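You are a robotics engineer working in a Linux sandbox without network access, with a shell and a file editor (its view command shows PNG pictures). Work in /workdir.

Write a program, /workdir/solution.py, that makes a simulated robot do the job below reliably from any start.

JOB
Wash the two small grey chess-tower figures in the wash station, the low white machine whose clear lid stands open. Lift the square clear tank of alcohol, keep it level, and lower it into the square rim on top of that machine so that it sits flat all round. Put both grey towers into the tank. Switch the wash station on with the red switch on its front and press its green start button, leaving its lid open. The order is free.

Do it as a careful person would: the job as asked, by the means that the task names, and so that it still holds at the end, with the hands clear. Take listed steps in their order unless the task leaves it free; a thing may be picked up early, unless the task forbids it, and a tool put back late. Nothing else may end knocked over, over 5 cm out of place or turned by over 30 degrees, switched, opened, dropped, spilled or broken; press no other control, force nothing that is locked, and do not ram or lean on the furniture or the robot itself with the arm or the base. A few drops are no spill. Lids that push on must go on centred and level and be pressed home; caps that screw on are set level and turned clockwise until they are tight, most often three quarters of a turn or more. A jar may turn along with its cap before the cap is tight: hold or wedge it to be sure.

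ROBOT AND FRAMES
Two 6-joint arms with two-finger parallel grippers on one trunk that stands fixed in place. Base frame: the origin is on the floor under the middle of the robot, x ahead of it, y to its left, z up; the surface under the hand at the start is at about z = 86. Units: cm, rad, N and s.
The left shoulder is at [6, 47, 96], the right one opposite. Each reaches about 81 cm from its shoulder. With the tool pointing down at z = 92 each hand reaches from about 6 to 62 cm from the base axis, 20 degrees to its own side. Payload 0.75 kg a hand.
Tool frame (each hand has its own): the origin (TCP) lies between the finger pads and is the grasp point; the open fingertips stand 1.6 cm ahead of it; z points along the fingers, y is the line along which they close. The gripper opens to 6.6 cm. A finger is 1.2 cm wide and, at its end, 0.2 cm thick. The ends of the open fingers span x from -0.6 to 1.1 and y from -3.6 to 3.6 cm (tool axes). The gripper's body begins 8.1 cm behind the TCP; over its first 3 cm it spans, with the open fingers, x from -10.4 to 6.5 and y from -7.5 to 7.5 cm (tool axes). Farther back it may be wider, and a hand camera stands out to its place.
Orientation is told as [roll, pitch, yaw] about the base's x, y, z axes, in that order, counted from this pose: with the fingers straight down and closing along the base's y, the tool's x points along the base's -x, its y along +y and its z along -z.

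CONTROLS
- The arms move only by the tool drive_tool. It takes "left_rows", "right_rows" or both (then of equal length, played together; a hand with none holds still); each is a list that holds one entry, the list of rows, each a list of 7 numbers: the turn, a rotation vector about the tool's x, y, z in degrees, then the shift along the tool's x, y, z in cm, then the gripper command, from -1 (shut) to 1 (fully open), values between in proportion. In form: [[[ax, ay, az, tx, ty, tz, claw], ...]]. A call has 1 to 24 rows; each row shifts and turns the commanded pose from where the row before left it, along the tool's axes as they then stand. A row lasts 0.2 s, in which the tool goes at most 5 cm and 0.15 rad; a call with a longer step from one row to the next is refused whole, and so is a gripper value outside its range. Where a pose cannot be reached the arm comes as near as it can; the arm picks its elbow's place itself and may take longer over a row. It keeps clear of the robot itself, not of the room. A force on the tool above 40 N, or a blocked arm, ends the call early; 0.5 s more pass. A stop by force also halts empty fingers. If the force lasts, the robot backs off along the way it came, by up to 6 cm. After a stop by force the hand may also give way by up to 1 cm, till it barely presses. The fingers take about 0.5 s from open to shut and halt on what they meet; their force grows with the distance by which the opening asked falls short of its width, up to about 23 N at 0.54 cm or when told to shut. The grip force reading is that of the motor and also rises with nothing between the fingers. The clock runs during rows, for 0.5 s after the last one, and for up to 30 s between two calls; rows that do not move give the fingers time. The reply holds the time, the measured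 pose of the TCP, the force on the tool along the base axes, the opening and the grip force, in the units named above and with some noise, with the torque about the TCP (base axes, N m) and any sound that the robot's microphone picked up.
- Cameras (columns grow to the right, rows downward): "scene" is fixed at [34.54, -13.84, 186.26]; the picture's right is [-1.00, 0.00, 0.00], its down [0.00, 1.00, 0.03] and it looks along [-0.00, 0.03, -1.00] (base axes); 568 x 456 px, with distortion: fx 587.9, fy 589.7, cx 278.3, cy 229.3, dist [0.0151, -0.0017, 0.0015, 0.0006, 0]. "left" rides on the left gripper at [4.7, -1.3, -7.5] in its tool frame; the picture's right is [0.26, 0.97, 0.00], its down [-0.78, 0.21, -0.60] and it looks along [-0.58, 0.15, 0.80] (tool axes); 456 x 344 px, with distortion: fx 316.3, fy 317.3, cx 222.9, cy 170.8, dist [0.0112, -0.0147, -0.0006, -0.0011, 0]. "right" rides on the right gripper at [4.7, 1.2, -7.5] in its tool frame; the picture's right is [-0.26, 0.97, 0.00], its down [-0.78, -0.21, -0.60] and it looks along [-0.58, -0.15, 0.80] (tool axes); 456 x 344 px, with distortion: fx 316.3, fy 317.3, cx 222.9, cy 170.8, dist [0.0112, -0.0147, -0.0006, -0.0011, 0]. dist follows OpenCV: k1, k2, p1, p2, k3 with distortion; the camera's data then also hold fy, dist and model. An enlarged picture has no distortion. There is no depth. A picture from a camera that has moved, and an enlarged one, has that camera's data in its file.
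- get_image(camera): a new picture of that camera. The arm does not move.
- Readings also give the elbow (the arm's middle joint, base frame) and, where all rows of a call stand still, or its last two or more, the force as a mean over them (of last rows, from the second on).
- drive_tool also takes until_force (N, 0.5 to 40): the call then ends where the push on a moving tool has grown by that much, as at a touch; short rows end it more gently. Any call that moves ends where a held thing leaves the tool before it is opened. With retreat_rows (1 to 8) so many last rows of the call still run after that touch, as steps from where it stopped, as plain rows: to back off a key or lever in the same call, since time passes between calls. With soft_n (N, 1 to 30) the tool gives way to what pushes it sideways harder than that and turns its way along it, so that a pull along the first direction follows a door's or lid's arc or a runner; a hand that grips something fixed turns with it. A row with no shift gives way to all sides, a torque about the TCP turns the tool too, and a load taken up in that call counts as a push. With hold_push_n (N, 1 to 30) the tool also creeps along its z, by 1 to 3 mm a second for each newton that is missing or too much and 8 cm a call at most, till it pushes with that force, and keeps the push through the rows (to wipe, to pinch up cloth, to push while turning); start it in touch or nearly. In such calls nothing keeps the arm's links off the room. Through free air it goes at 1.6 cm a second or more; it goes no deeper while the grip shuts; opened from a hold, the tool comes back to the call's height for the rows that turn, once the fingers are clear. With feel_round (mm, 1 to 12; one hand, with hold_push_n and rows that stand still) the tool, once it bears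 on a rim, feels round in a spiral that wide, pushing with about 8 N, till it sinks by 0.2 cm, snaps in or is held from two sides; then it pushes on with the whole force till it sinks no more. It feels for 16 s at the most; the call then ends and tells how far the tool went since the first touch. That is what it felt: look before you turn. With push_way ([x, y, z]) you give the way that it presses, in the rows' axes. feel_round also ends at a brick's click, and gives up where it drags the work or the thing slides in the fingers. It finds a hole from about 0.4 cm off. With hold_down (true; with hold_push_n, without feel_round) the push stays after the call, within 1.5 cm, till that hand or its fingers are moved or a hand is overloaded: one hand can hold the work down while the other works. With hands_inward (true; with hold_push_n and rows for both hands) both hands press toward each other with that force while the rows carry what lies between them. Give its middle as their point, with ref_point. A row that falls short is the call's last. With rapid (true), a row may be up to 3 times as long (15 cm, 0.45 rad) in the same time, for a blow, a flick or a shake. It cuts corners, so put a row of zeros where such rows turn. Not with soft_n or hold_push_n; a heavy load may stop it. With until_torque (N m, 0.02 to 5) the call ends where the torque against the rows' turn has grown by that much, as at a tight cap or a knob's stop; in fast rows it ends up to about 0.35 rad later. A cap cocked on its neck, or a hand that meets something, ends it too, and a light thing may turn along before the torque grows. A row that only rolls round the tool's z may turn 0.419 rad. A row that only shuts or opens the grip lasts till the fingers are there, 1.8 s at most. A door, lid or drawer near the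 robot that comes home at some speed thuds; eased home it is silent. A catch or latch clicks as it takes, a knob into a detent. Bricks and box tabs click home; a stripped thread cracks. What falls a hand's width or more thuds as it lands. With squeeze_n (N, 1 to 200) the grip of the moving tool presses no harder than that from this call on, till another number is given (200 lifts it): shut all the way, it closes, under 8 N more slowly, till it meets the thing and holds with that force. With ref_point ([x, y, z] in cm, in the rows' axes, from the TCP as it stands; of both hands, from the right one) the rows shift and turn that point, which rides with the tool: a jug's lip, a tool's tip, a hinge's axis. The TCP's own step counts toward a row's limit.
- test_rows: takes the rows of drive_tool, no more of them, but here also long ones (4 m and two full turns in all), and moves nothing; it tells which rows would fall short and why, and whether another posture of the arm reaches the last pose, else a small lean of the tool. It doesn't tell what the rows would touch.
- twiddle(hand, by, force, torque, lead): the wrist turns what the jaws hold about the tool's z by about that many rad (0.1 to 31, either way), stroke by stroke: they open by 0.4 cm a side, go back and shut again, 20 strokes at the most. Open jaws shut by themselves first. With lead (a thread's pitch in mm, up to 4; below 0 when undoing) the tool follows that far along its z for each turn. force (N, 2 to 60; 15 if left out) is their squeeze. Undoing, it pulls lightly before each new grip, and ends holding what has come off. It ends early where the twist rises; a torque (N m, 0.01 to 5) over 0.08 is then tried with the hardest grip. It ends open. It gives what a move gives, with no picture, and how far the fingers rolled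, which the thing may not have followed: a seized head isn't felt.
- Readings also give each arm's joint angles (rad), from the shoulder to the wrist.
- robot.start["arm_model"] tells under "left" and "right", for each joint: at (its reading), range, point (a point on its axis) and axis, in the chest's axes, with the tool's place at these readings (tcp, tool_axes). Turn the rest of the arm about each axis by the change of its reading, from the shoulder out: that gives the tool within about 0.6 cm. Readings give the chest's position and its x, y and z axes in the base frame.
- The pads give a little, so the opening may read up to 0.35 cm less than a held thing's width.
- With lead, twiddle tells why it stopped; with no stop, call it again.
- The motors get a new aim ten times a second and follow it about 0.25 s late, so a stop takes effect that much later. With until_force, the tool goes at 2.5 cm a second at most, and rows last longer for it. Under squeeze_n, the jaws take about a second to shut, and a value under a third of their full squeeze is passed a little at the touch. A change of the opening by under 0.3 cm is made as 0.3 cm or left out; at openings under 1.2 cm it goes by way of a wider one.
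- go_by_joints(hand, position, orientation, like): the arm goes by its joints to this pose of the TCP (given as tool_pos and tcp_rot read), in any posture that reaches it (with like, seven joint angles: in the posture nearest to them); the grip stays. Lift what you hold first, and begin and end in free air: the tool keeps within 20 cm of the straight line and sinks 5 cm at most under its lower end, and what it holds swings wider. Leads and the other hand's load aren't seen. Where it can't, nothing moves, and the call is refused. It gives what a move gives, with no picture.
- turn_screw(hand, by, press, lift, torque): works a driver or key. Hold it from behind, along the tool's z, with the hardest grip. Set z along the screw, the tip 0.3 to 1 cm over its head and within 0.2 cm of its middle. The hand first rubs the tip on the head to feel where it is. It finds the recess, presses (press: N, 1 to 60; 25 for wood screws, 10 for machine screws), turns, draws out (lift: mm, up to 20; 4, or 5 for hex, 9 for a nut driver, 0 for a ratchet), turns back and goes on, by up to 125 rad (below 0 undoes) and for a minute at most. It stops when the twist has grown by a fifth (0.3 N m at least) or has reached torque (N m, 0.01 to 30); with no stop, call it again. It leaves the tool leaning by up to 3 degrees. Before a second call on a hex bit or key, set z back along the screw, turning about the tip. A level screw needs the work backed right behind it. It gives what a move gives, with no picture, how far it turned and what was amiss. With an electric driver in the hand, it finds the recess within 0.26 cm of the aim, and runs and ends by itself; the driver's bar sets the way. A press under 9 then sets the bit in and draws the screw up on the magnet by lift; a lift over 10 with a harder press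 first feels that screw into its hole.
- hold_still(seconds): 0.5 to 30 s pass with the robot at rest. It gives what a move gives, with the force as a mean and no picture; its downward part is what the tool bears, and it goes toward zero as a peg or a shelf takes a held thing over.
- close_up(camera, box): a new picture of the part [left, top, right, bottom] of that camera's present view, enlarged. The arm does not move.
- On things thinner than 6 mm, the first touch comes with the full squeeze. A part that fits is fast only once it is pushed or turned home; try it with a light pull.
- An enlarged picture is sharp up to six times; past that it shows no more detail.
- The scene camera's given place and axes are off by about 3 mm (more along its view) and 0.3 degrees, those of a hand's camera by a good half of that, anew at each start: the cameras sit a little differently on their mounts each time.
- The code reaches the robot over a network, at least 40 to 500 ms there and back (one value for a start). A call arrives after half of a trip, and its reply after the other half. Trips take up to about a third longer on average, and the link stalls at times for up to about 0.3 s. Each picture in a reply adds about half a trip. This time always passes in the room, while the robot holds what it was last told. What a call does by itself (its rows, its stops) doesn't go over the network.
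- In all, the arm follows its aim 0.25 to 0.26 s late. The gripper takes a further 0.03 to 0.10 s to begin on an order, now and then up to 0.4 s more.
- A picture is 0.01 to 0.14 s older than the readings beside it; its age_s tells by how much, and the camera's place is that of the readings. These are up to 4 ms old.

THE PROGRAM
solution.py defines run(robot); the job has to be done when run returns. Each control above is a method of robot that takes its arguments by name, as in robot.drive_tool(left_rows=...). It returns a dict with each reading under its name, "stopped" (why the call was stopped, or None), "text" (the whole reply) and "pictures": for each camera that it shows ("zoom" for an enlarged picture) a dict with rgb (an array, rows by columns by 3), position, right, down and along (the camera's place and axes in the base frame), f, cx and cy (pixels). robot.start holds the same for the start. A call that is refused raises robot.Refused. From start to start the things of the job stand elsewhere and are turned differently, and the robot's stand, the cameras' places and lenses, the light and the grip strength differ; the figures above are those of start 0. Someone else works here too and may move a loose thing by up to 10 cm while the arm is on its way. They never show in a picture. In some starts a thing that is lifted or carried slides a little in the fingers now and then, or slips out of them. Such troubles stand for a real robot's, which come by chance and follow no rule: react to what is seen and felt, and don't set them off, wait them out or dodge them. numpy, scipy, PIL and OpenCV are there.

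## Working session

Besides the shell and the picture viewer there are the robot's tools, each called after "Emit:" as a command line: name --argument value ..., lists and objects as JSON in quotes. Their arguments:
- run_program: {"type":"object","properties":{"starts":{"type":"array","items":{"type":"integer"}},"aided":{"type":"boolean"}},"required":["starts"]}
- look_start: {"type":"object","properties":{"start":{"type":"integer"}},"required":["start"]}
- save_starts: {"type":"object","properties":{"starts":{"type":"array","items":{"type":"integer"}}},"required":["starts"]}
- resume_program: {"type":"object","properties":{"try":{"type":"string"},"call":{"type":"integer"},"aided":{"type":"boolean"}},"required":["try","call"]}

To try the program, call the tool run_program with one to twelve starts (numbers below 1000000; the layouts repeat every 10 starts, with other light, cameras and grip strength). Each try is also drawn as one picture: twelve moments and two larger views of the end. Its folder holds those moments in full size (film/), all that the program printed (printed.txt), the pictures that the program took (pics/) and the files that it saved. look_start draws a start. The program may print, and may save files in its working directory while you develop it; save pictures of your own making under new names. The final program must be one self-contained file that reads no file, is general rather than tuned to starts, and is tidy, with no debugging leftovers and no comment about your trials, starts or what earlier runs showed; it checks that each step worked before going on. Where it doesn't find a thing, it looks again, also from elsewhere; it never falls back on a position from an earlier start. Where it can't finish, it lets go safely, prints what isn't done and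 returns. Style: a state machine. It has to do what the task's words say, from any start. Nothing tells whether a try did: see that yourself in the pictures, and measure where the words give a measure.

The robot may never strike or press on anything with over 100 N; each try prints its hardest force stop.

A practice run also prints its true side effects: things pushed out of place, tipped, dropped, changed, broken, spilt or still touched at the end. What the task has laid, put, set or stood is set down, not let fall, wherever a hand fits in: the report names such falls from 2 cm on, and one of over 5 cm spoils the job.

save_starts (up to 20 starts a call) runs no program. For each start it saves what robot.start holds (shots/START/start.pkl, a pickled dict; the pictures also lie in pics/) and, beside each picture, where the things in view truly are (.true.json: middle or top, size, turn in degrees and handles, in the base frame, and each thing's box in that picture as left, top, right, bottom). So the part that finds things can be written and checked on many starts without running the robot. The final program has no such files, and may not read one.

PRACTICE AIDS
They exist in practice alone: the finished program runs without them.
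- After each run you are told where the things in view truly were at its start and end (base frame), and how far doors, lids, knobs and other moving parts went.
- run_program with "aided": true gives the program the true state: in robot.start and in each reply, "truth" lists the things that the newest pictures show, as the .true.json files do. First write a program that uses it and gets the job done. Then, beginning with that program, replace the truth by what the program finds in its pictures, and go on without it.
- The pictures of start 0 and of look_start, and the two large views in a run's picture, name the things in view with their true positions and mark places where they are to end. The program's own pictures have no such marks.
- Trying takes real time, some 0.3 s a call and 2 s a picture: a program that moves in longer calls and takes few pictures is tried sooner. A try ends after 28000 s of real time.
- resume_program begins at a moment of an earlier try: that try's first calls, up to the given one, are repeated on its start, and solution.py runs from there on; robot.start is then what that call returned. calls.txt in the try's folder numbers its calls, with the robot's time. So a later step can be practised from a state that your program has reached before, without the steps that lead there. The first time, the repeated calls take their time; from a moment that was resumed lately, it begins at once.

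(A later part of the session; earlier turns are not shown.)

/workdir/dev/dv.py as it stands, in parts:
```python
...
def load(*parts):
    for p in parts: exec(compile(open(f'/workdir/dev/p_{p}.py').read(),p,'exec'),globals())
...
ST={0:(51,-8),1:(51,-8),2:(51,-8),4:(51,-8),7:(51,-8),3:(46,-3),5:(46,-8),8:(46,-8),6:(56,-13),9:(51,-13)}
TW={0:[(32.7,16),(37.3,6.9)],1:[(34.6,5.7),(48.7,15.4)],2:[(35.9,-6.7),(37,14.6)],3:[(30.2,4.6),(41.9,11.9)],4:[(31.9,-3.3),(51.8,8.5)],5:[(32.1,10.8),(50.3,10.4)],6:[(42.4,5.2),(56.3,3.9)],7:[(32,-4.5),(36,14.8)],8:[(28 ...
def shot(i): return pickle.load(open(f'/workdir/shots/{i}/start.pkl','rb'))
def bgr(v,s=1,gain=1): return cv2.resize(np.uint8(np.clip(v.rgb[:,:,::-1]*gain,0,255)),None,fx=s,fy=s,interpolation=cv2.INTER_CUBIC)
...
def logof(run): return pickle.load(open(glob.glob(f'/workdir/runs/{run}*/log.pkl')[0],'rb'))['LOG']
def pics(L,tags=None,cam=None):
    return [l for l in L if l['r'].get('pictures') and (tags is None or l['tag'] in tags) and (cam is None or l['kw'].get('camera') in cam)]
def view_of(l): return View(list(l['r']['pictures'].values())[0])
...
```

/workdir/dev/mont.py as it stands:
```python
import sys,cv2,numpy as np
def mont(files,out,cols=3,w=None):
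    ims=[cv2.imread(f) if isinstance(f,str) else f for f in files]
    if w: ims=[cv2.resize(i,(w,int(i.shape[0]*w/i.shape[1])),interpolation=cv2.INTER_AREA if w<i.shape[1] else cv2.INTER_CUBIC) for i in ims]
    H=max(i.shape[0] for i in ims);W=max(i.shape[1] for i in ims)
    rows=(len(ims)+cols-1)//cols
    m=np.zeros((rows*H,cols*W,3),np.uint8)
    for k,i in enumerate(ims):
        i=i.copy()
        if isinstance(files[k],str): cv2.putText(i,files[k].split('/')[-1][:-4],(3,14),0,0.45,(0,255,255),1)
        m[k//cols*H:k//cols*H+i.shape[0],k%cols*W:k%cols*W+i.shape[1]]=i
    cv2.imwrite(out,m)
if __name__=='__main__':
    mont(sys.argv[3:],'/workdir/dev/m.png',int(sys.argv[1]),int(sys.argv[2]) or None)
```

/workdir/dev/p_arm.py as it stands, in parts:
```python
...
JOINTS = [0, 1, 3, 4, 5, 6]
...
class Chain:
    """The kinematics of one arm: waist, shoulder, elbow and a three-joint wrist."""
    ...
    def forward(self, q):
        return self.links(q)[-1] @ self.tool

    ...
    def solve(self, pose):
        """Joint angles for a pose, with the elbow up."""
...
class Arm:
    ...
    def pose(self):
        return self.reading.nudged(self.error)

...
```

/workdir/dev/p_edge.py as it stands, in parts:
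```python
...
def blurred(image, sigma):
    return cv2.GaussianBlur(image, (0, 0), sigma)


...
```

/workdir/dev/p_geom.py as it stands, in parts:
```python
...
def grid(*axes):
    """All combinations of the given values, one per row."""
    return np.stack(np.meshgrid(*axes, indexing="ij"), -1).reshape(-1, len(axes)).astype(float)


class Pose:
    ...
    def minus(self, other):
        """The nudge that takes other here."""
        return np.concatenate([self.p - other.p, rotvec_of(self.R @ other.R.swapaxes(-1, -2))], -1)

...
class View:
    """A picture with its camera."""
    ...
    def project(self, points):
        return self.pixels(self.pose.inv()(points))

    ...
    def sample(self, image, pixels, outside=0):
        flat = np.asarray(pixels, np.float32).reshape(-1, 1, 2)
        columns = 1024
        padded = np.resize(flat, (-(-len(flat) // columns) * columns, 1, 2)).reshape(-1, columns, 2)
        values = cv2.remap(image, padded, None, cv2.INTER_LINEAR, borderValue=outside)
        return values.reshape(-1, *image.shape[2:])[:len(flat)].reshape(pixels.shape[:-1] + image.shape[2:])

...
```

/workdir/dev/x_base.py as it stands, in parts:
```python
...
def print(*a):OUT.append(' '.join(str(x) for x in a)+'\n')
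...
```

View /workdir/dev/m.png

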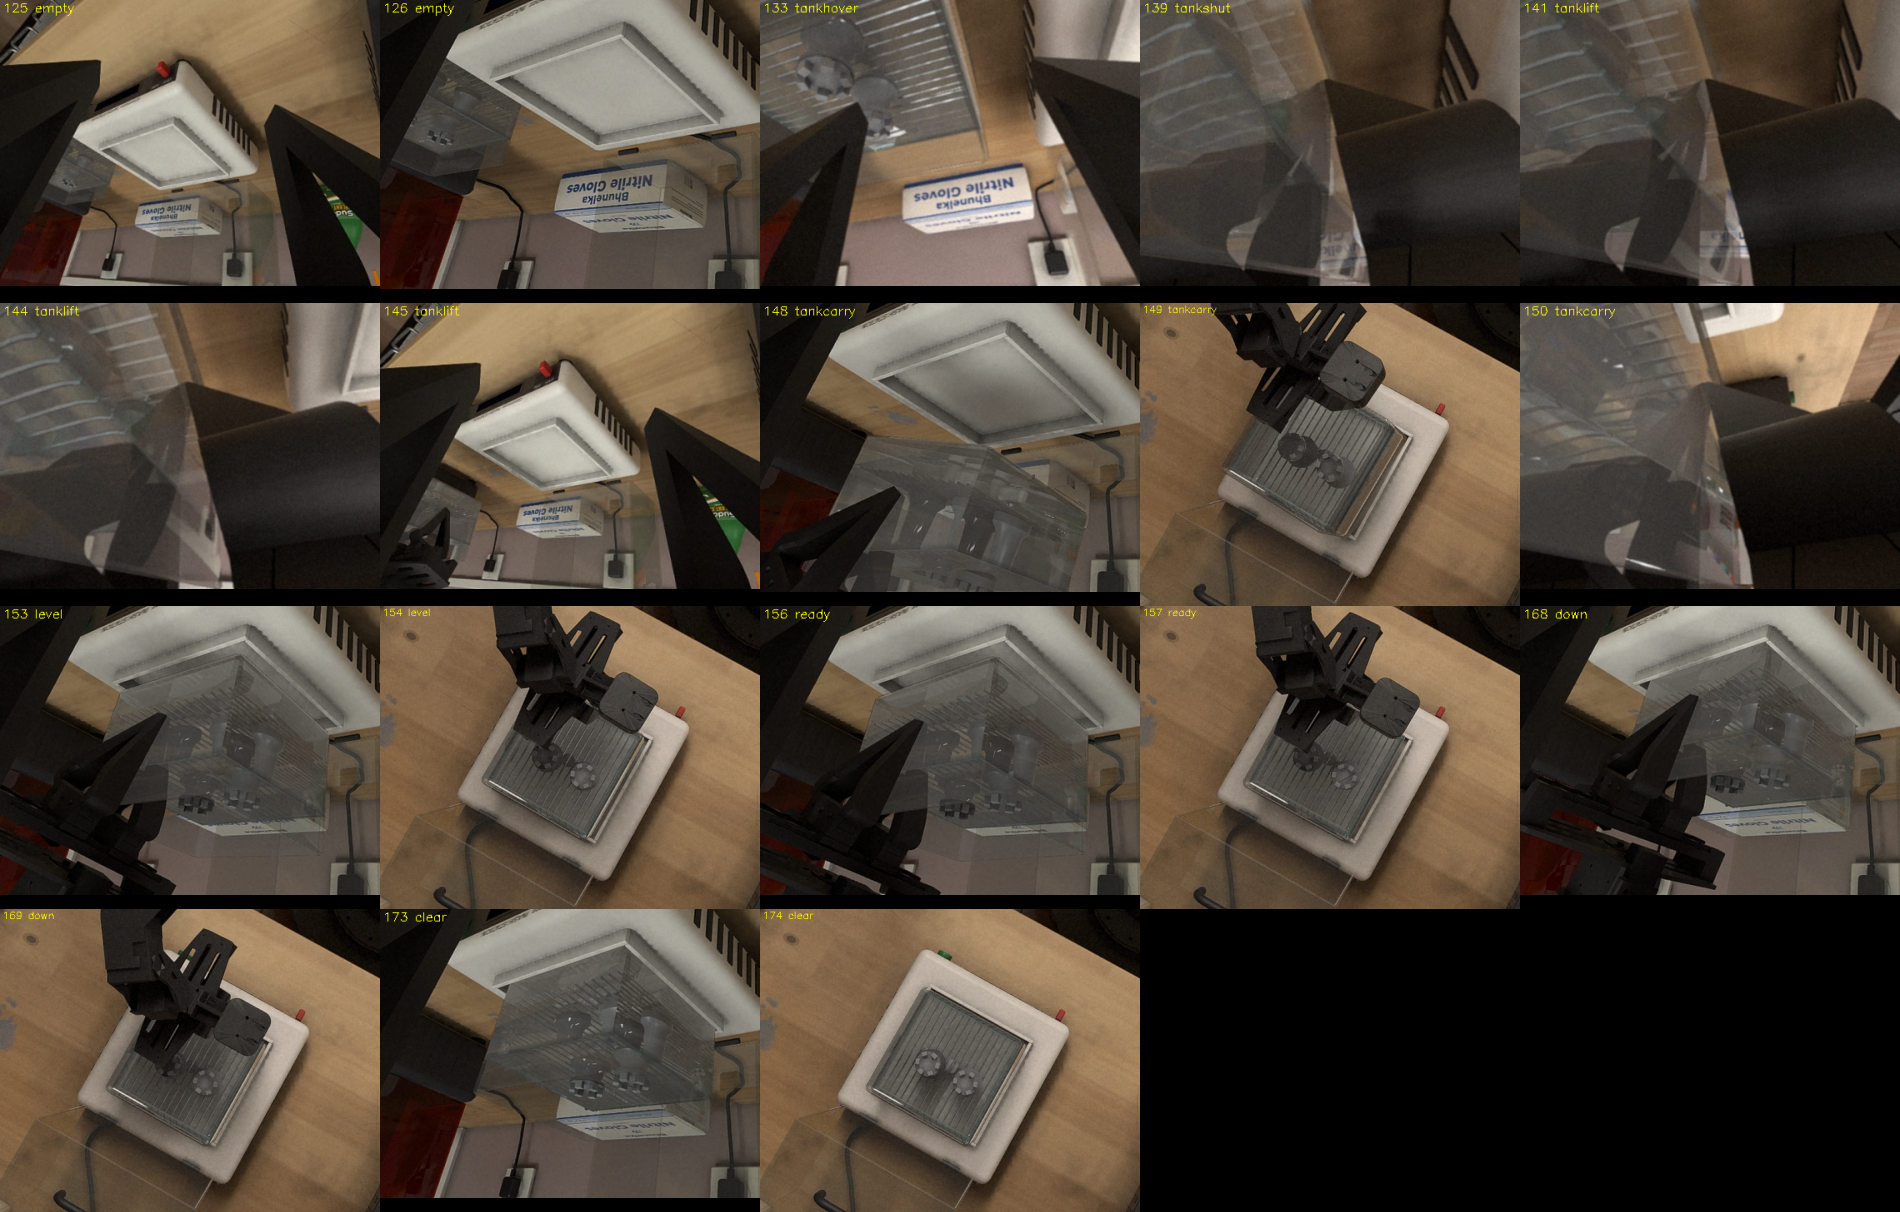

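```bash
cd /workdir/dev; python -c "
from dv import *
L=logof('011');P={l['n']:l for l in pics(L)}
ims=[bgr(view_of(P[n]),1,g) for n,g in((153,1.6),(154,1.2),(173,1.6),(174,1.2))];print([i.shape for i in ims])
v=view_of(P[153]);e=view_of(P[126]);r=np.log(blurred(v.rgb,1)+4)-np.log(blurred(e.rgb,1)+4)
ims.append(np.uint8(np.clip(128+r[:,:,::-1]*200,0,255)))
print([(l['n'],l['tag'],l['kw']) for l in pics(L)[:12]])
ims.append(bgr(view_of(pics(L)[2]),1,1.2))
mont(ims,'m.png',3,640)"
```

```text
[(347, 456, 3), (453, 568, 3), (347, 456, 3), (453, 568, 3)]
[(3, 'park', {'camera': 'scene'}), (4, 'park', {'camera': 'scene', 'box': [127, 207, 316, 396]}), (5, 'park', {'camera': 'scene', 'box': [45, 142, 211, 300]}), (6, 'park', {'camera': 'scene', 'box': [317, 293, 395, 372]}), (7, 'park', {'camera': 'scene', 'box': [260, 306, 337, 385]}), (9, 'calib', {'camera': 'left'}), (12, 'calib', {'camera': 'right'}), (14, 'survey', {'camera': 'scene'}), (18, 'hover', {'camera': 'left'}), (19, 'hover', {'camera': 'scene'}), (22, 'around', {'camera': 'left'}), (24, 'shut', {'camera': 'left'})]
```

View /workdir/dev/m.png

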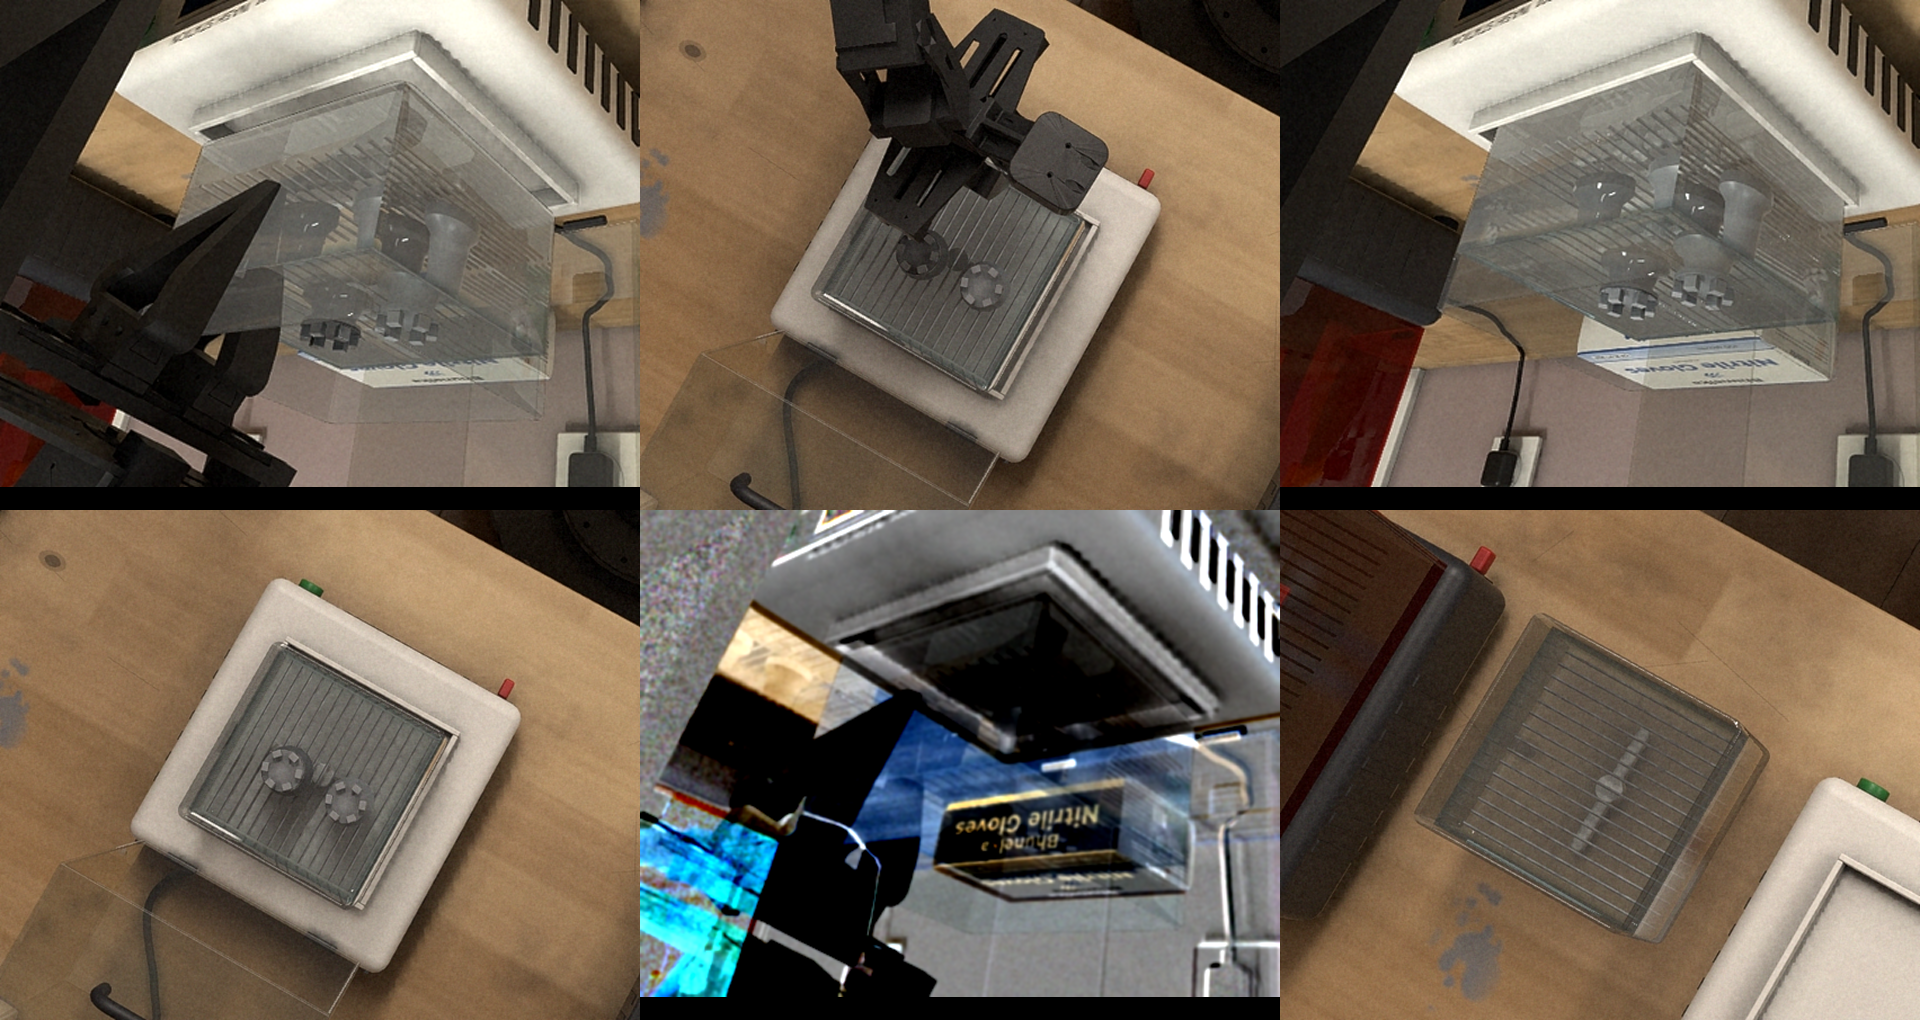

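```bash
cd /workdir/dev
python -c "
from dv import *
ims=[]
for i in range(20):
    v=View(shot(i)['pictures']['scene']);im=bgr(v,1,1.1);cv2.putText(im,str(i),(3,20),0,.7,(0,255,255),2);ims.append(im);print(i,v.pose.p,v.f[0].round(),v.pose.R[:,2],v.size)
mont(ims,'m.png',5,390)"
```

```text
0 [ 34.54 -13.84 186.26] 588.0 [-0.    0.03 -1.  ] [568 456]
1 [ 53.9   30.05 191.56] 573.0 [-0.19 -0.37 -0.91] [568 456]
2 [ 22.67  30.34 194.08] 566.0 [ 0.1  -0.44 -0.89] [568 456]
3 [ 46.77 -14.75 184.34] 536.0 [-0.26  0.11 -0.96] [568 456]
4 [ 38.73 -16.55 190.08] 496.0 [-0.03  0.11 -0.99] [568 456]
5 [ 42.65   7.57 196.42] 569.0 [-0.11 -0.18 -0.98] [568 456]
6 [ 58.55  22.05 195.44] 455.0 [-0.27 -0.24 -0.93] [568 456]
7 [ 48.93  -0.04 183.39] 574.0 [-0.18 -0.16 -0.97] [568 456]
8 [ 22.2   34.95 228.43] 612.0 [ 0.08 -0.35 -0.93] [568 456]
9 [ 47.56  -3.86 198.65] 604.0 [-0.11 -0.06 -0.99] [568 456]
10 [ 27.06  10.47 197.74] 561.0 [ 0.06 -0.24 -0.97] [568 456]
11 [ 48.73  -3.49 188.68] 493.0 [-0.16 -0.13 -0.98] [568 456]
12 [ 51.12 -21.66 218.84] 612.0 [-0.15  0.13 -0.98] [568 456]
13 [ 50.29  -5.17 183.54] 612.0 [-0.28 -0.06 -0.96] [568 456]
14 [  7.57  15.61 194.13] 538.0 [ 0.3  -0.27 -0.91] [568 456]
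15 [  4.42  29.   191.  ] 486.0 [ 0.35 -0.28 -0.89] [568 456]
16 [ 54.74   1.37 198.34] 612.0 [-0.15 -0.16 -0.98] [568 456]
17 [ 30.35  19.08 197.04] 579.0 [ 0.02 -0.32 -0.95] [568 456]
18 [ 34.13  18.68 196.31] 577.0 [-0.08 -0.26 -0.96] [568 456]
19 [ 29.04  15.8  199.39] 592.0 [ 0.03 -0.33 -0.94] [568 456]
```

View /workdir/dev/m.png

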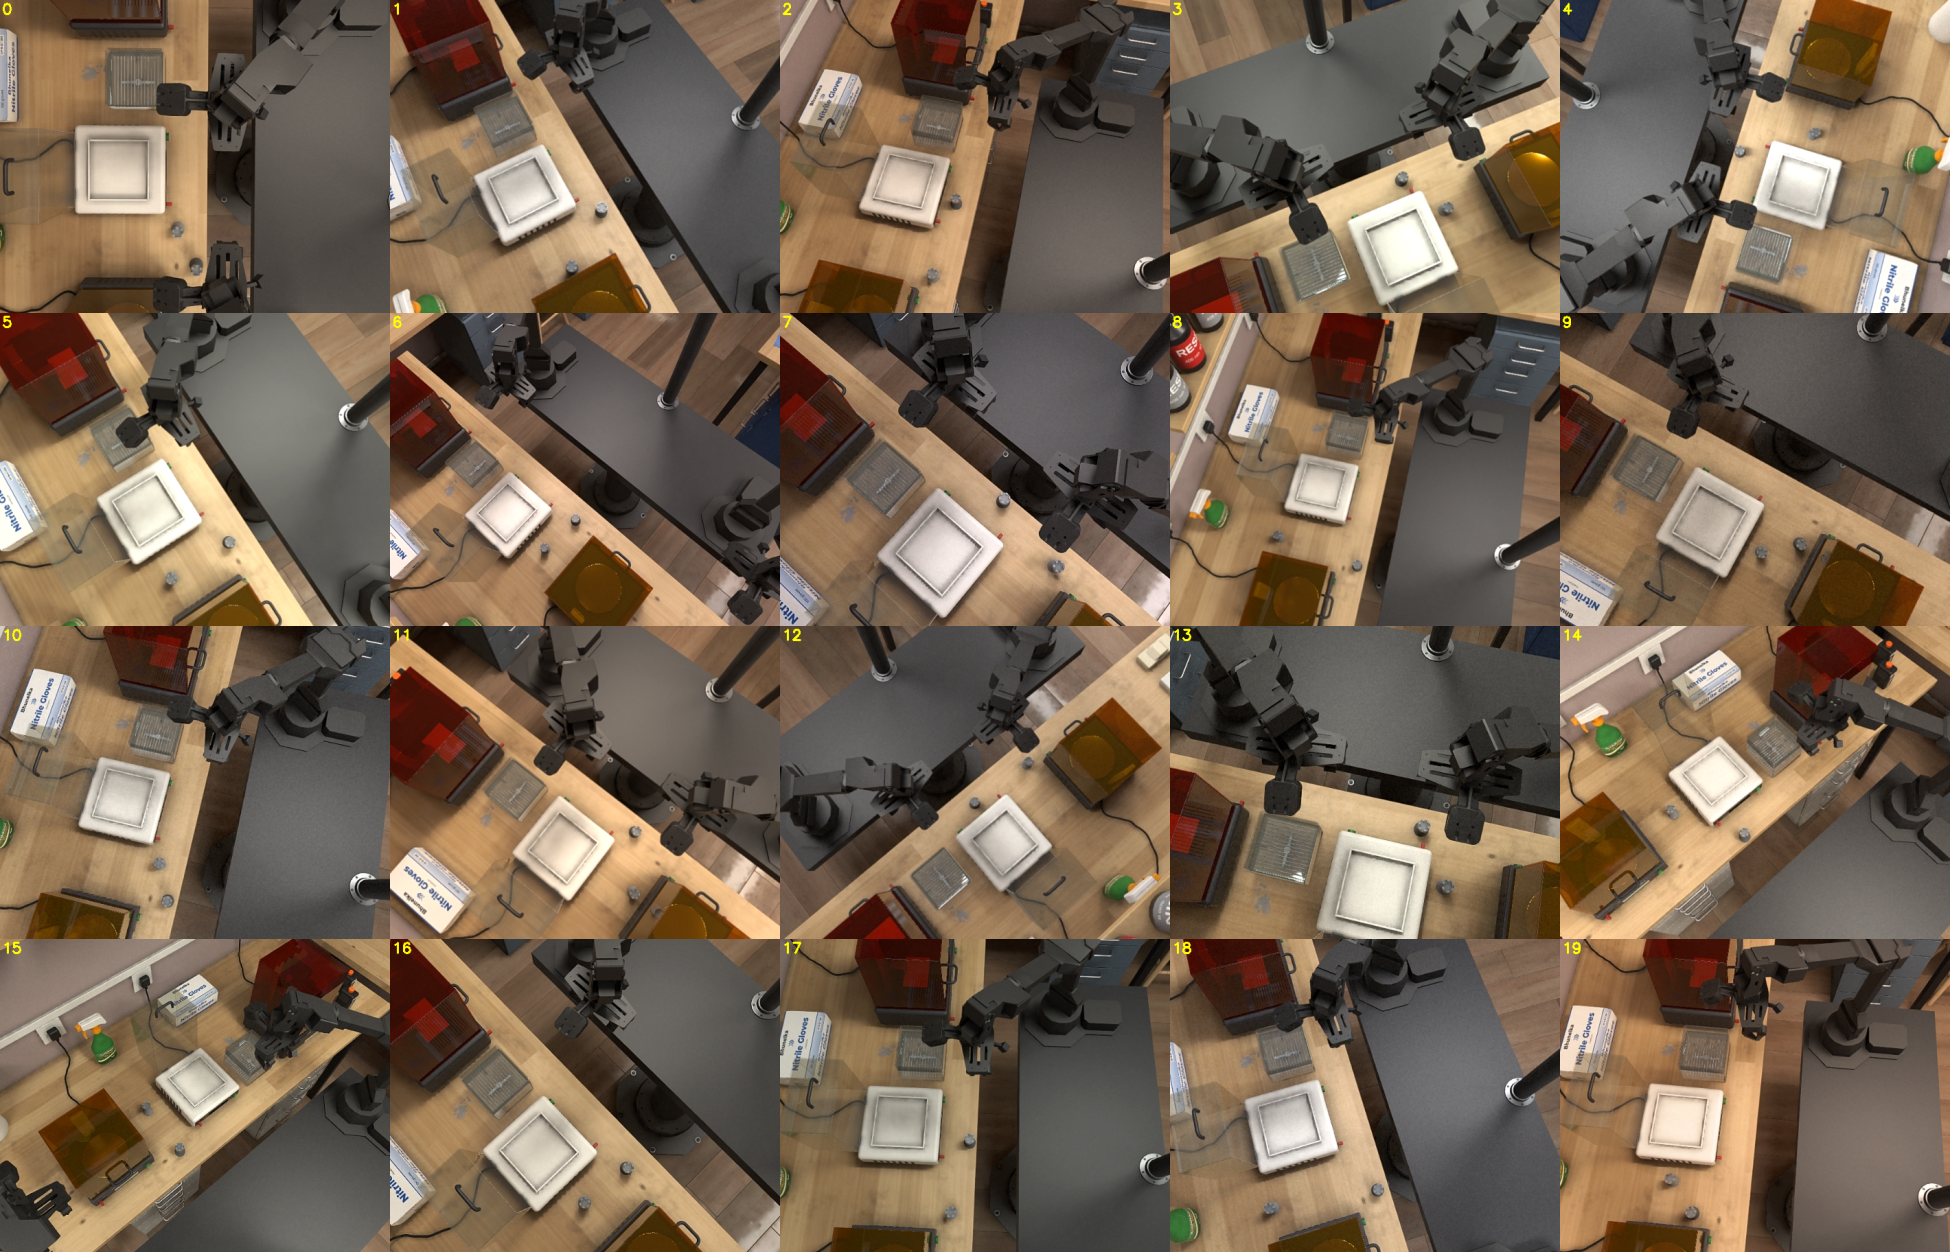

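```bash
cd /workdir/dev; cat a5.py a6.py | cut -c1-220; ls ../runs/004_start0 ../runs/007_start4 ../runs/009_start0 ../runs/008_start4| head -50; cat e3.py | cut -c1-200
```

```text
from dv import *
out=[];ims=[]
for run in ['004_start0','004_start4','004_start7']:
    D=pickle.load(open(f'/workdir/runs/{run}/log.pkl','rb'))
    for k,l in enumerate(D['LOG']):
        side=l['side'];v=View(l['r']['pictures'][side]);openmask(v,side)
        S=Pose([51,-8,92]);t0=time.time()
        sp=np.r_[[.8]*3,np.radians([3.5]*3)];piv=tool_of(l['last'],side).p
        ch=v.rgb[...,2]
        P=search_pose(v,ch,station_outline(S.inv()(v.pose.p)),S,sp,piv,[20,12,7,4,2.5])
        f=refine_pose(v,v.rgb[...,1:].mean(2),station_edges,P,sp*2,piv,[6,4,3,2,2],prior=S)
        C=S@f.pose.inv();T=tool_of(l['last'],side);e=(C@T).minus(T)
        if run=='004_start4':
            print(k,side,'%.2f'%f.share,f.visible.sum(),e[:3],np.degrees(e[3:]),'tool',np.degrees(T.R.T@e[3:]),'%.1f'%(time.time()-t0))
            if k%2:ims.append(show(v,[f],1,str(k)))
        out.append(dict(run=run,k=k,side=side,view=v,fit=(f.pose.p,f.pose.R),share=f.share,T=(T.p,T.R),e=e,q=l['last'][side+'_joint angles'],last=l['last']))
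        del out[-1]['view']
pickle.dump(out,open('fits.pkl','wb'))
mont(ims,'m.png',4)
from dv import *
load('arm')
rows=[]
for run in ['004_start0','004_start4','004_start7','005_start4','007_start4','007_start6']:
    D=pickle.load(open(f'/workdir/runs/{run}/log.pkl','rb'))
    for m in D['MOV']:
        s=m['side'];r=m['r'];ch=Chain(D['start'],s);T=tool_of(r,s)
        ld=r[s+'_finger_gap']<1 and r[s+'_finger_gap']>.34
        rows.append((ch.slack(T),np.linalg.norm(r[s+'_contact_force']),ld,r[s+'_joint angles'][3]))
        if ld and run=='007_start6':
            q=np.array(r[s+'_joint angles'])[JOINTS];A=Pose(*m['aim']);qc=ch.solve(A,q);q=ch.solve(T,q)
            print(m['tag'],'slack %.1f aim %.1f'%(ch.slack(T),ch.slack(A)),q[1:3],np.int32(1000*(qc-q)),r[s+'_contact_force'],r['stopped'] and 'STOP')
rows=np.array(rows)
for lo,hi in [(0,1),(1,2),(2,3),(3,4),(4,5),(5,6),(6,8),(8,10),(10,13),(13,30)]:
    k=(rows[:,0]>=lo)&(rows[:,0]<hi)
    print(lo,hi,k.sum(),'elbow %.2f'%rows[k,3].mean(),'free',np.sort(rows[k&(rows[:,2]==0),1])[-4:],'load',np.sort(rows[k&(rows[:,2]==1),1])[-4:])
../runs/004_start0:
calls.txt
film
film.png
log.pkl
pics
printed.txt
solution.py

../runs/007_start4:
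calls.txt
film
film.png
log.pkl
pics
printed.txt
solution.py

../runs/008_start4:
calls.txt
film
film.png
log.pkl
pics
printed.txt
solution.py

../runs/009_start0:
calls.txt
film
film.png
log.pkl
pics
printed.txt
solution.py
def run(robot):
    a=Arm(robot,'right');b=Arm(robot,'left')
    T={t['name']:t for t in robot.start['truth']}
    c=np.array(T['wash station']['centre']);c[2]=0;S=Pose(c+[0,0,92]);t=np.array(T['wash tank']['centre']);t[2]=0
    sv=View(robot.start['pictures']['scene'])
    def tank(tag,cam='scene'):
        a.pic(tag,'scene',box_of(sv,cube(a.tool.p+[6.5,0,0],9,a.tool.p[2]-8,a.tool.p[2]+2),0));k=a.truth.get('wash tank');print(tag,k and {x:k[x] for x in k if x not in('name','size','box')});return k
    b.go(Pose([28,20,114],DOWN));b.go(Pose(c+[-10,16,108],about(Z,-55)@DOWN))
    Rg=about(X,10)@about(Z,90)@DOWN
    a.go(Pose(t+[-8,3,108],Rg));a.go(Pose(t+[-6.5,8,105],Rg));a.calib(S)
    G=Pose(t+[-6.35,0,94],Rg)
    a.go(a.reading(G.shifted([0,0,5])),grip=0);a.fix(a.reading(G.shifted([0,0,5])),tag='pre');a.pic('pre')
    a.go(a.aim.shifted([0,0,-5]),step=1);a.fix(a.reading(G),tag='at');a.pic('at');tank('at')
    a.go(grip=-1,tail=3,tag='shut');a.pic('shut');tank('shut')
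    for k in range(3):
        a.go(a.aim.shifted([0,0,1.5]),step=.4,tag='lift');tank('lift')
    a.pic('lifted')
    a.go(a.aim.shifted([0,0,6]),step=.7,tag='lift');tank('lift');b.pic('far')
    H=a.aim.shifted(c-t)
    a.go(H,step=1,tag='over');tank('over');a.pic('over')
    v=b.pic('over');b.pic('over',box=box_of(v,cube(c,8,92,105)))
    dump(robot)
```

```bash
cd /workdir/dev; cat > c1.py <<'E'
from dv import *
F=pickle.load(open('fits.pkl','rb'))
for run in ['004_start0','004_start4','004_start7']:
  D=pickle.load(open(f'/workdir/runs/{run}/log.pkl','rb'))
  for side in ['left','right']:
    ch=Chain(D['start'],side);G=[f for f in F if f['run']==run and f['side']==side and f['share']>.8]
    q=np.array([f['q'] for f in G])[:,JOINTS];e=np.array([f['e'] for f in G]);T=ch.forward(q)
    J=np.stack([ch.forward(q+1e-5*np.eye(6)[k]).minus(T)/1e-5 for k in range(6)],-1)
    print(run,side,len(G))
    if run=='004_start4' or side=='right' and run=='004_start7':
        for a,b,c,t in zip(q,e,J,T.p):print('  ',t.round(),a,b[:3],np.degrees(b[3:]),'dq',np.degrees(np.linalg.solve(c,b)))
    w=np.r_[1,1,1,20,20,20]
    def rep(name,A):
        x=np.linalg.lstsq((A*w[:,None]).reshape(-1,A.shape[-1]),(e*w).ravel(),rcond=1e-6)[0];r=e-A@x;print('   ',name,r[:,:3].std(0),np.degrees(r[:,3:].std(0)),np.degrees(x[:6]) if 'joint' in name else '')
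    I=np.tile(np.eye(6),(len(G),1,1));rep('const',I);rep('joint',J);rep('joint+shift',np.concatenate([J,I[...,:3]],-1))
    B=I*0;B[:,:3,:3]=T.R;B[:,3:,3:]=T.R;rep('tool',B);rep('joint+toolshift',np.concatenate([J,B[...,:3],I[...,:3]],-1))
E
python c1.py
```

```text
004_start0 left 5
    const [0.06 0.16 0.22] [0.5  0.52 0.3 ] 
    joint [0.12 0.12 0.31] [0.07 0.43 0.07] [-1.81  0.01 -0.43  2.62  1.83 -0.95]
    joint+shift [0.12 0.05 0.23] [0.12 0.54 0.1 ] [-0.3  -1.78  0.73  2.39  2.41  0.5 ]
    tool [0.36 0.07 0.23] [1.46 0.51 0.46] 
    joint+toolshift [0.06 0.03 0.22] [0.09 0.33 0.13] [-2.6  -4.11  2.    2.82  3.51 -1.67]
004_start0 right 7
    const [0.09 0.19 0.21] [0.36 0.16 0.68] 
    joint [0.11 0.16 0.09] [0.25 0.26 0.1 ] [ 1.85  1.19 -1.81 -4.13  0.62  2.23]
    joint+shift [0.03 0.07 0.07] [0.2  0.27 0.06] [ 0.88  1.09 -0.13 -4.07 -0.84  1.36]
    tool [0.17 0.2  0.17] [0.6  0.38 0.88] 
    joint+toolshift [0.02 0.04 0.08] [0.2  0.27 0.05] [ 0.83  1.19 -0.31 -4.07 -0.76  1.31]
004_start4 left 5
   [ 36.   6. 108.] [0.94 0.65 0.51 0.   1.98 0.16] [ 0.47 -0.5  -0.05] [ 1.02 -2.82 -1.47] dq [ 1.05  2.05 -3.65 -3.15  0.77 -1.69]
   [ 36.   5. 109.] [ 0.96  0.76  0.26 -0.02  2.09  0.07] [ 0.4  -0.54 -0.11] [ 0.88 -2.79 -1.09] dq [  1.06   6.68 -12.91  -3.26   5.32  -1.79]
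   [ 31.  -1. 108.] [ 1.14  0.78  0.28 -0.12  1.93  0.78] [ 0.34 -0.56  0.39] [ 1.1  -2.52 -0.98] dq [  0.91  15.08 -30.32  -3.59  14.88  -3.49]
   [ 30.  -1. 106.] [ 1.14  0.61  0.66 -0.09  1.7   0.81] [ 0.36 -0.6   0.37] [ 1.21 -2.96 -1.59] dq [ 1.04  2.75 -5.41 -3.11  2.39 -1.68]
   [ 40.   6. 105.] [ 0.81  0.44  1.01  0.18  1.43 -0.55] [ 0.35 -0.55 -0.27] [ 1.45 -3.69 -2.03] dq [ 1.4   0.64 -0.69 -3.39 -1.23 -1.3 ]
    const [0.05 0.03 0.27] [0.19 0.39 0.38] 
    joint [0.13 0.04 0.21] [0.28 0.28 0.11] [ 1.1   1.12 -1.95 -3.18 -0.17 -1.54]
    joint+shift [0.07 0.03 0.16] [0.24 0.3  0.1 ] [ 0.87 -0.83  0.16 -3.13 -0.05 -1.76]
    tool [0.21 0.14 0.27] [1.12 0.26 0.61] 
    joint+toolshift [0.07 0.05 0.17] [0.17 0.26 0.08] [-0.16 -1.33  0.42 -3.    0.19 -2.74]
004_start4 right 8
   [ 36.  -9. 112.] [ 0.91  0.72  0.23 -0.    2.19  0.91] [0.32 0.31 0.14] [ 0.1  -0.67  0.17] dq [  0.12  15.74 -31.69  -0.59  15.46  -0.42]
   [ 35. -10. 112.] [0.89 0.53 0.58 0.03 2.05 0.89] [0.27 0.23 0.11] [ 0.06 -0.7   0.2 ] dq [ 0.13  1.1  -2.18 -0.56  0.61 -0.3 ]
   [ 40. -12. 104.] [0.8  0.45 1.01 0.01 1.67 0.81] [ 0.07 -0.01 -0.  ] [ 0.16 -1.38  0.42] dq [ 0.29 -0.85  1.38 -0.87 -1.61 -0.25]
   [ 39. -12. 105.] [0.82 0.42 1.01 0.01 1.66 0.84] [0.11 0.04 0.09] [ 0.21 -1.04  0.37] dq [ 0.19 -0.48  0.62 -0.6  -1.01 -0.27]
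   [ 33. -12. 110.] [ 1.01  0.16  1.26 -0.22  1.56  1.01] [0.19 0.17 0.35] [ 0.19 -0.39  0.51] dq [-0.03  0.27 -0.97 -0.15  0.19 -0.62]
   [ 33. -12. 112.] [ 1.    0.19  1.13 -0.2   1.64  1.  ] [0.26 0.14 0.32] [ 0.24 -0.41  0.49] dq [-0.14  0.35 -1.05 -0.11  0.13 -0.71]
   [ 36. -18. 109.] [0.77 0.17 1.25 0.   1.67 0.24] [ 0.44 -0.12  0.03] [ 0.69 -0.71  0.66] dq [-0.57 -0.23  0.28  0.06 -1.04 -1.22]
   [ 42. -26. 108.] [ 0.39  0.11  1.41  0.27  1.51 -1.18] [ 0.24  0.35 -0.67] [ 0.79 -2.15 -0.08] dq [ 0.38 -0.91  2.64 -0.06 -3.99 -0.64]
    const [0.11 0.15 0.3 ] [0.26 0.55 0.22] 
    joint [0.11 0.16 0.27] [0.41 0.48 0.13] [ 0.08 -0.28  0.42 -0.45 -1.11 -0.41]
    joint+shift [0.11 0.13 0.26] [0.41 0.51 0.13] [ 0.25 -0.86  1.25 -0.46 -1.27 -0.23]
    tool [0.15 0.16 0.3 ] [0.14 0.72 0.23] 
    joint+toolshift [0.08 0.06 0.27] [0.41 0.38 0.11] [-1.49 -0.88  1.39 -0.37 -1.43 -1.94]
004_start7 left 4
    const [0.01 0.03 0.18] [0.1  0.21 0.25] 
    joint [0.1  0.07 0.19] [0.27 0.27 0.11] [ 0.34  1.36 -2.16 -1.48  1.16  1.26]
    joint+shift [0.05 0.03 0.15] [0.23 0.31 0.06] [ 0.14  0.29 -0.27 -1.43  0.66  1.09]
    tool [0.09 0.12 0.19] [0.32 0.37 0.37] 
    joint+toolshift [0.03 0.02 0.16] [0.18 0.28 0.02] [-0.82 -0.29  0.26 -1.28  0.69  0.17]
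004_start7 right 9
   [ 36.  -9. 112.] [ 0.91  0.72  0.24 -0.    2.19  0.91] [ 0.32  0.15 -0.06] [-0.21  0.98  1.45] dq [ -0.46  20.48 -40.6    0.76  20.89  -1.5 ]
   [ 35. -10. 112.] [0.9  0.53 0.57 0.03 2.05 0.89] [0.3  0.24 0.01] [-0.15  1.11  1.25] dq [-0.41  3.06 -5.39  0.89  3.17 -1.17]
   [ 40. -12. 104.] [0.8  0.45 1.02 0.01 1.66 0.81] [0.23 0.17 0.  ] [0.19 0.89 0.87] dq [-0.38  1.14 -1.84  0.8   1.19 -1.16]
   [ 39. -12. 105.] [0.82 0.43 1.01 0.01 1.66 0.84] [0.27 0.17 0.12] [0.18 1.22 0.82] dq [-0.54  1.45 -2.58  1.08  1.84 -1.2 ]
   [ 33. -13. 110.] [ 1.01  0.16  1.27 -0.22  1.55  1.01] [0.28 0.29 0.28] [-0.47  1.81  0.63] dq [-0.78  1.84 -3.37  1.5   2.57 -1.8 ]
   [ 33. -12. 112.] [ 1.    0.18  1.16 -0.19  1.63  1.  ] [0.34 0.3  0.31] [-0.46  1.78  0.75] dq [-0.84  2.12 -3.88  1.48  2.8  -1.83]
   [ 36. -18. 111.] [0.77 0.2  1.16 0.   1.73 0.26] [ 0.12  0.22 -0.11] [0.67 0.8  1.07] dq [-0.43  0.57 -0.59  1.13  0.13 -1.26]
   [ 42. -27. 108.] [ 0.38  0.1   1.42  0.28  1.5  -1.19] [-0.24  0.52 -0.26] [ 1.53 -0.06  0.76] dq [ 0.11 -0.37  1.29  1.49 -1.33 -0.99]
   [ 43. -26. 108.] [ 0.38  0.12  1.41  0.28  1.49 -1.23] [-0.27  0.48 -0.21] [ 1.41 -0.02  0.77] dq [ 0.11 -0.4   1.2   1.41 -1.13 -0.95]
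    const [0.22 0.13 0.19] [0.71 0.62 0.25] 
    joint [0.3  0.12 0.26] [0.44 0.39 0.08] [-0.39  0.74 -1.05  1.1   0.65 -1.13]
    joint+shift [0.05 0.07 0.26] [0.36 0.32 0.13] [-1.89 -0.66 -0.11  1.2   1.32 -2.59]
    tool [0.03 0.11 0.19] [0.94 0.4  0.25] 
    joint+toolshift [0.04 0.04 0.26] [0.37 0.32 0.07] [-1.92 -0.31  0.01  1.19  0.83 -2.63]
```

```bash
cd /workdir/dev; cat > c2.py <<'E'
from dv import *
ims=[]
for i in range(20):
    v=View(shot(i)['pictures']['scene']);sx,sy=ST[i%10]
    xs=np.arange(sx+25,sx-25,-.25);ys=np.arange(sy+50,sy-50,-.25);P=np.c_[grid(xs,ys),np.full(len(xs)*len(ys),86)]
    b=blurred(v.rgb,.7);w=np.log((b[...,0]+8)/(b[...,2]+8))
    im=v.sample(w,v.project(P)).reshape(len(xs),len(ys));im=cv2.cvtColor(np.uint8(np.clip(im*250+40,0,255)),cv2.COLOR_GRAY2BGR);cv2.putText(im,str(i),(3,20),0,.7,(0,255,255),2);ims.append(im)
    f=lambda p:np.median(v.sample(w,v.project(np.array(p)+np.c_[grid([-1,0,1],[-1,0,1]),np.zeros(9)])))
    print(i,'white %.2f tank %.2f %.2f wood %.2f %.2f %.2f'%(f([sx,sy,92]),f([sx-7,sy-24,92]),f([sx-1,sy-18,92]),f([sx-17,sy-10,86]),f([sx+12,sy-16,86]),f([sx-4,sy-12.6,86])),'towers',[round(float(v.sample(w,v.project([[*t,90.]]))[0]),2) for t in TW[i%10]])
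mont(ims,'m.png',4)
E
python c2.py
```

```text
0 white 0.18 tank 0.24 0.22 wood 0.53 0.65 0.57 towers [0.09, 0.09]
1 white 0.07 tank 0.16 0.12 wood 0.40 0.53 0.07 towers [0.06, 0.02]
2 white 0.18 tank 0.28 0.26 wood 0.55 0.66 0.20 towers [0.11, 0.1]
3 white 0.06 tank 0.15 0.13 wood 0.37 0.00 0.44 towers [0.01, 0.0]
4 white 0.06 tank 0.10 0.11 wood 0.39 0.51 0.42 towers [0.19, 0.15]
5 white 0.11 tank 0.14 0.18 wood 0.36 0.55 0.41 towers [0.03, 0.04]
6 white 0.11 tank 0.22 0.18 wood 0.46 0.56 0.22 towers [0.05, 0.05]
7 white 0.07 tank 0.15 0.15 wood 0.40 0.54 0.45 towers [-0.0, -0.01]
8 white 0.12 tank 0.21 0.18 wood 0.45 0.60 0.49 towers [0.04, 0.04]
9 white 0.15 tank 0.23 0.22 wood 0.48 0.59 0.50 towers [0.18, 0.1]
10 white 0.08 tank 0.18 0.15 wood 0.43 0.57 0.47 towers [-0.01, -0.0]
11 white 0.21 tank 0.28 0.28 wood 0.51 0.66 0.57 towers [0.14, 0.14]
12 white 0.08 tank 0.14 0.14 wood 0.40 0.53 0.44 towers [0.01, 0.0]
13 white 0.10 tank 0.17 0.15 wood 0.39 0.59 0.44 towers [0.03, 0.03]
14 white 0.12 tank 0.21 0.21 wood 0.48 0.66 0.58 towers [0.06, 0.06]
15 white 0.11 tank 0.16 0.19 wood 0.47 0.61 0.44 towers [0.02, 0.03]
16 white 0.13 tank 0.21 0.20 wood 0.47 0.58 0.45 towers [0.05, 0.05]
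17 white 0.11 tank 0.16 0.16 wood 0.43 0.56 0.40 towers [0.0, 0.0]
18 white 0.05 tank 0.14 0.11 wood 0.36 0.51 0.34 towers [-0.04, -0.04]
19 white 0.16 tank 0.33 0.31 wood 0.53 0.74 0.64 towers [0.18, 0.17]
```

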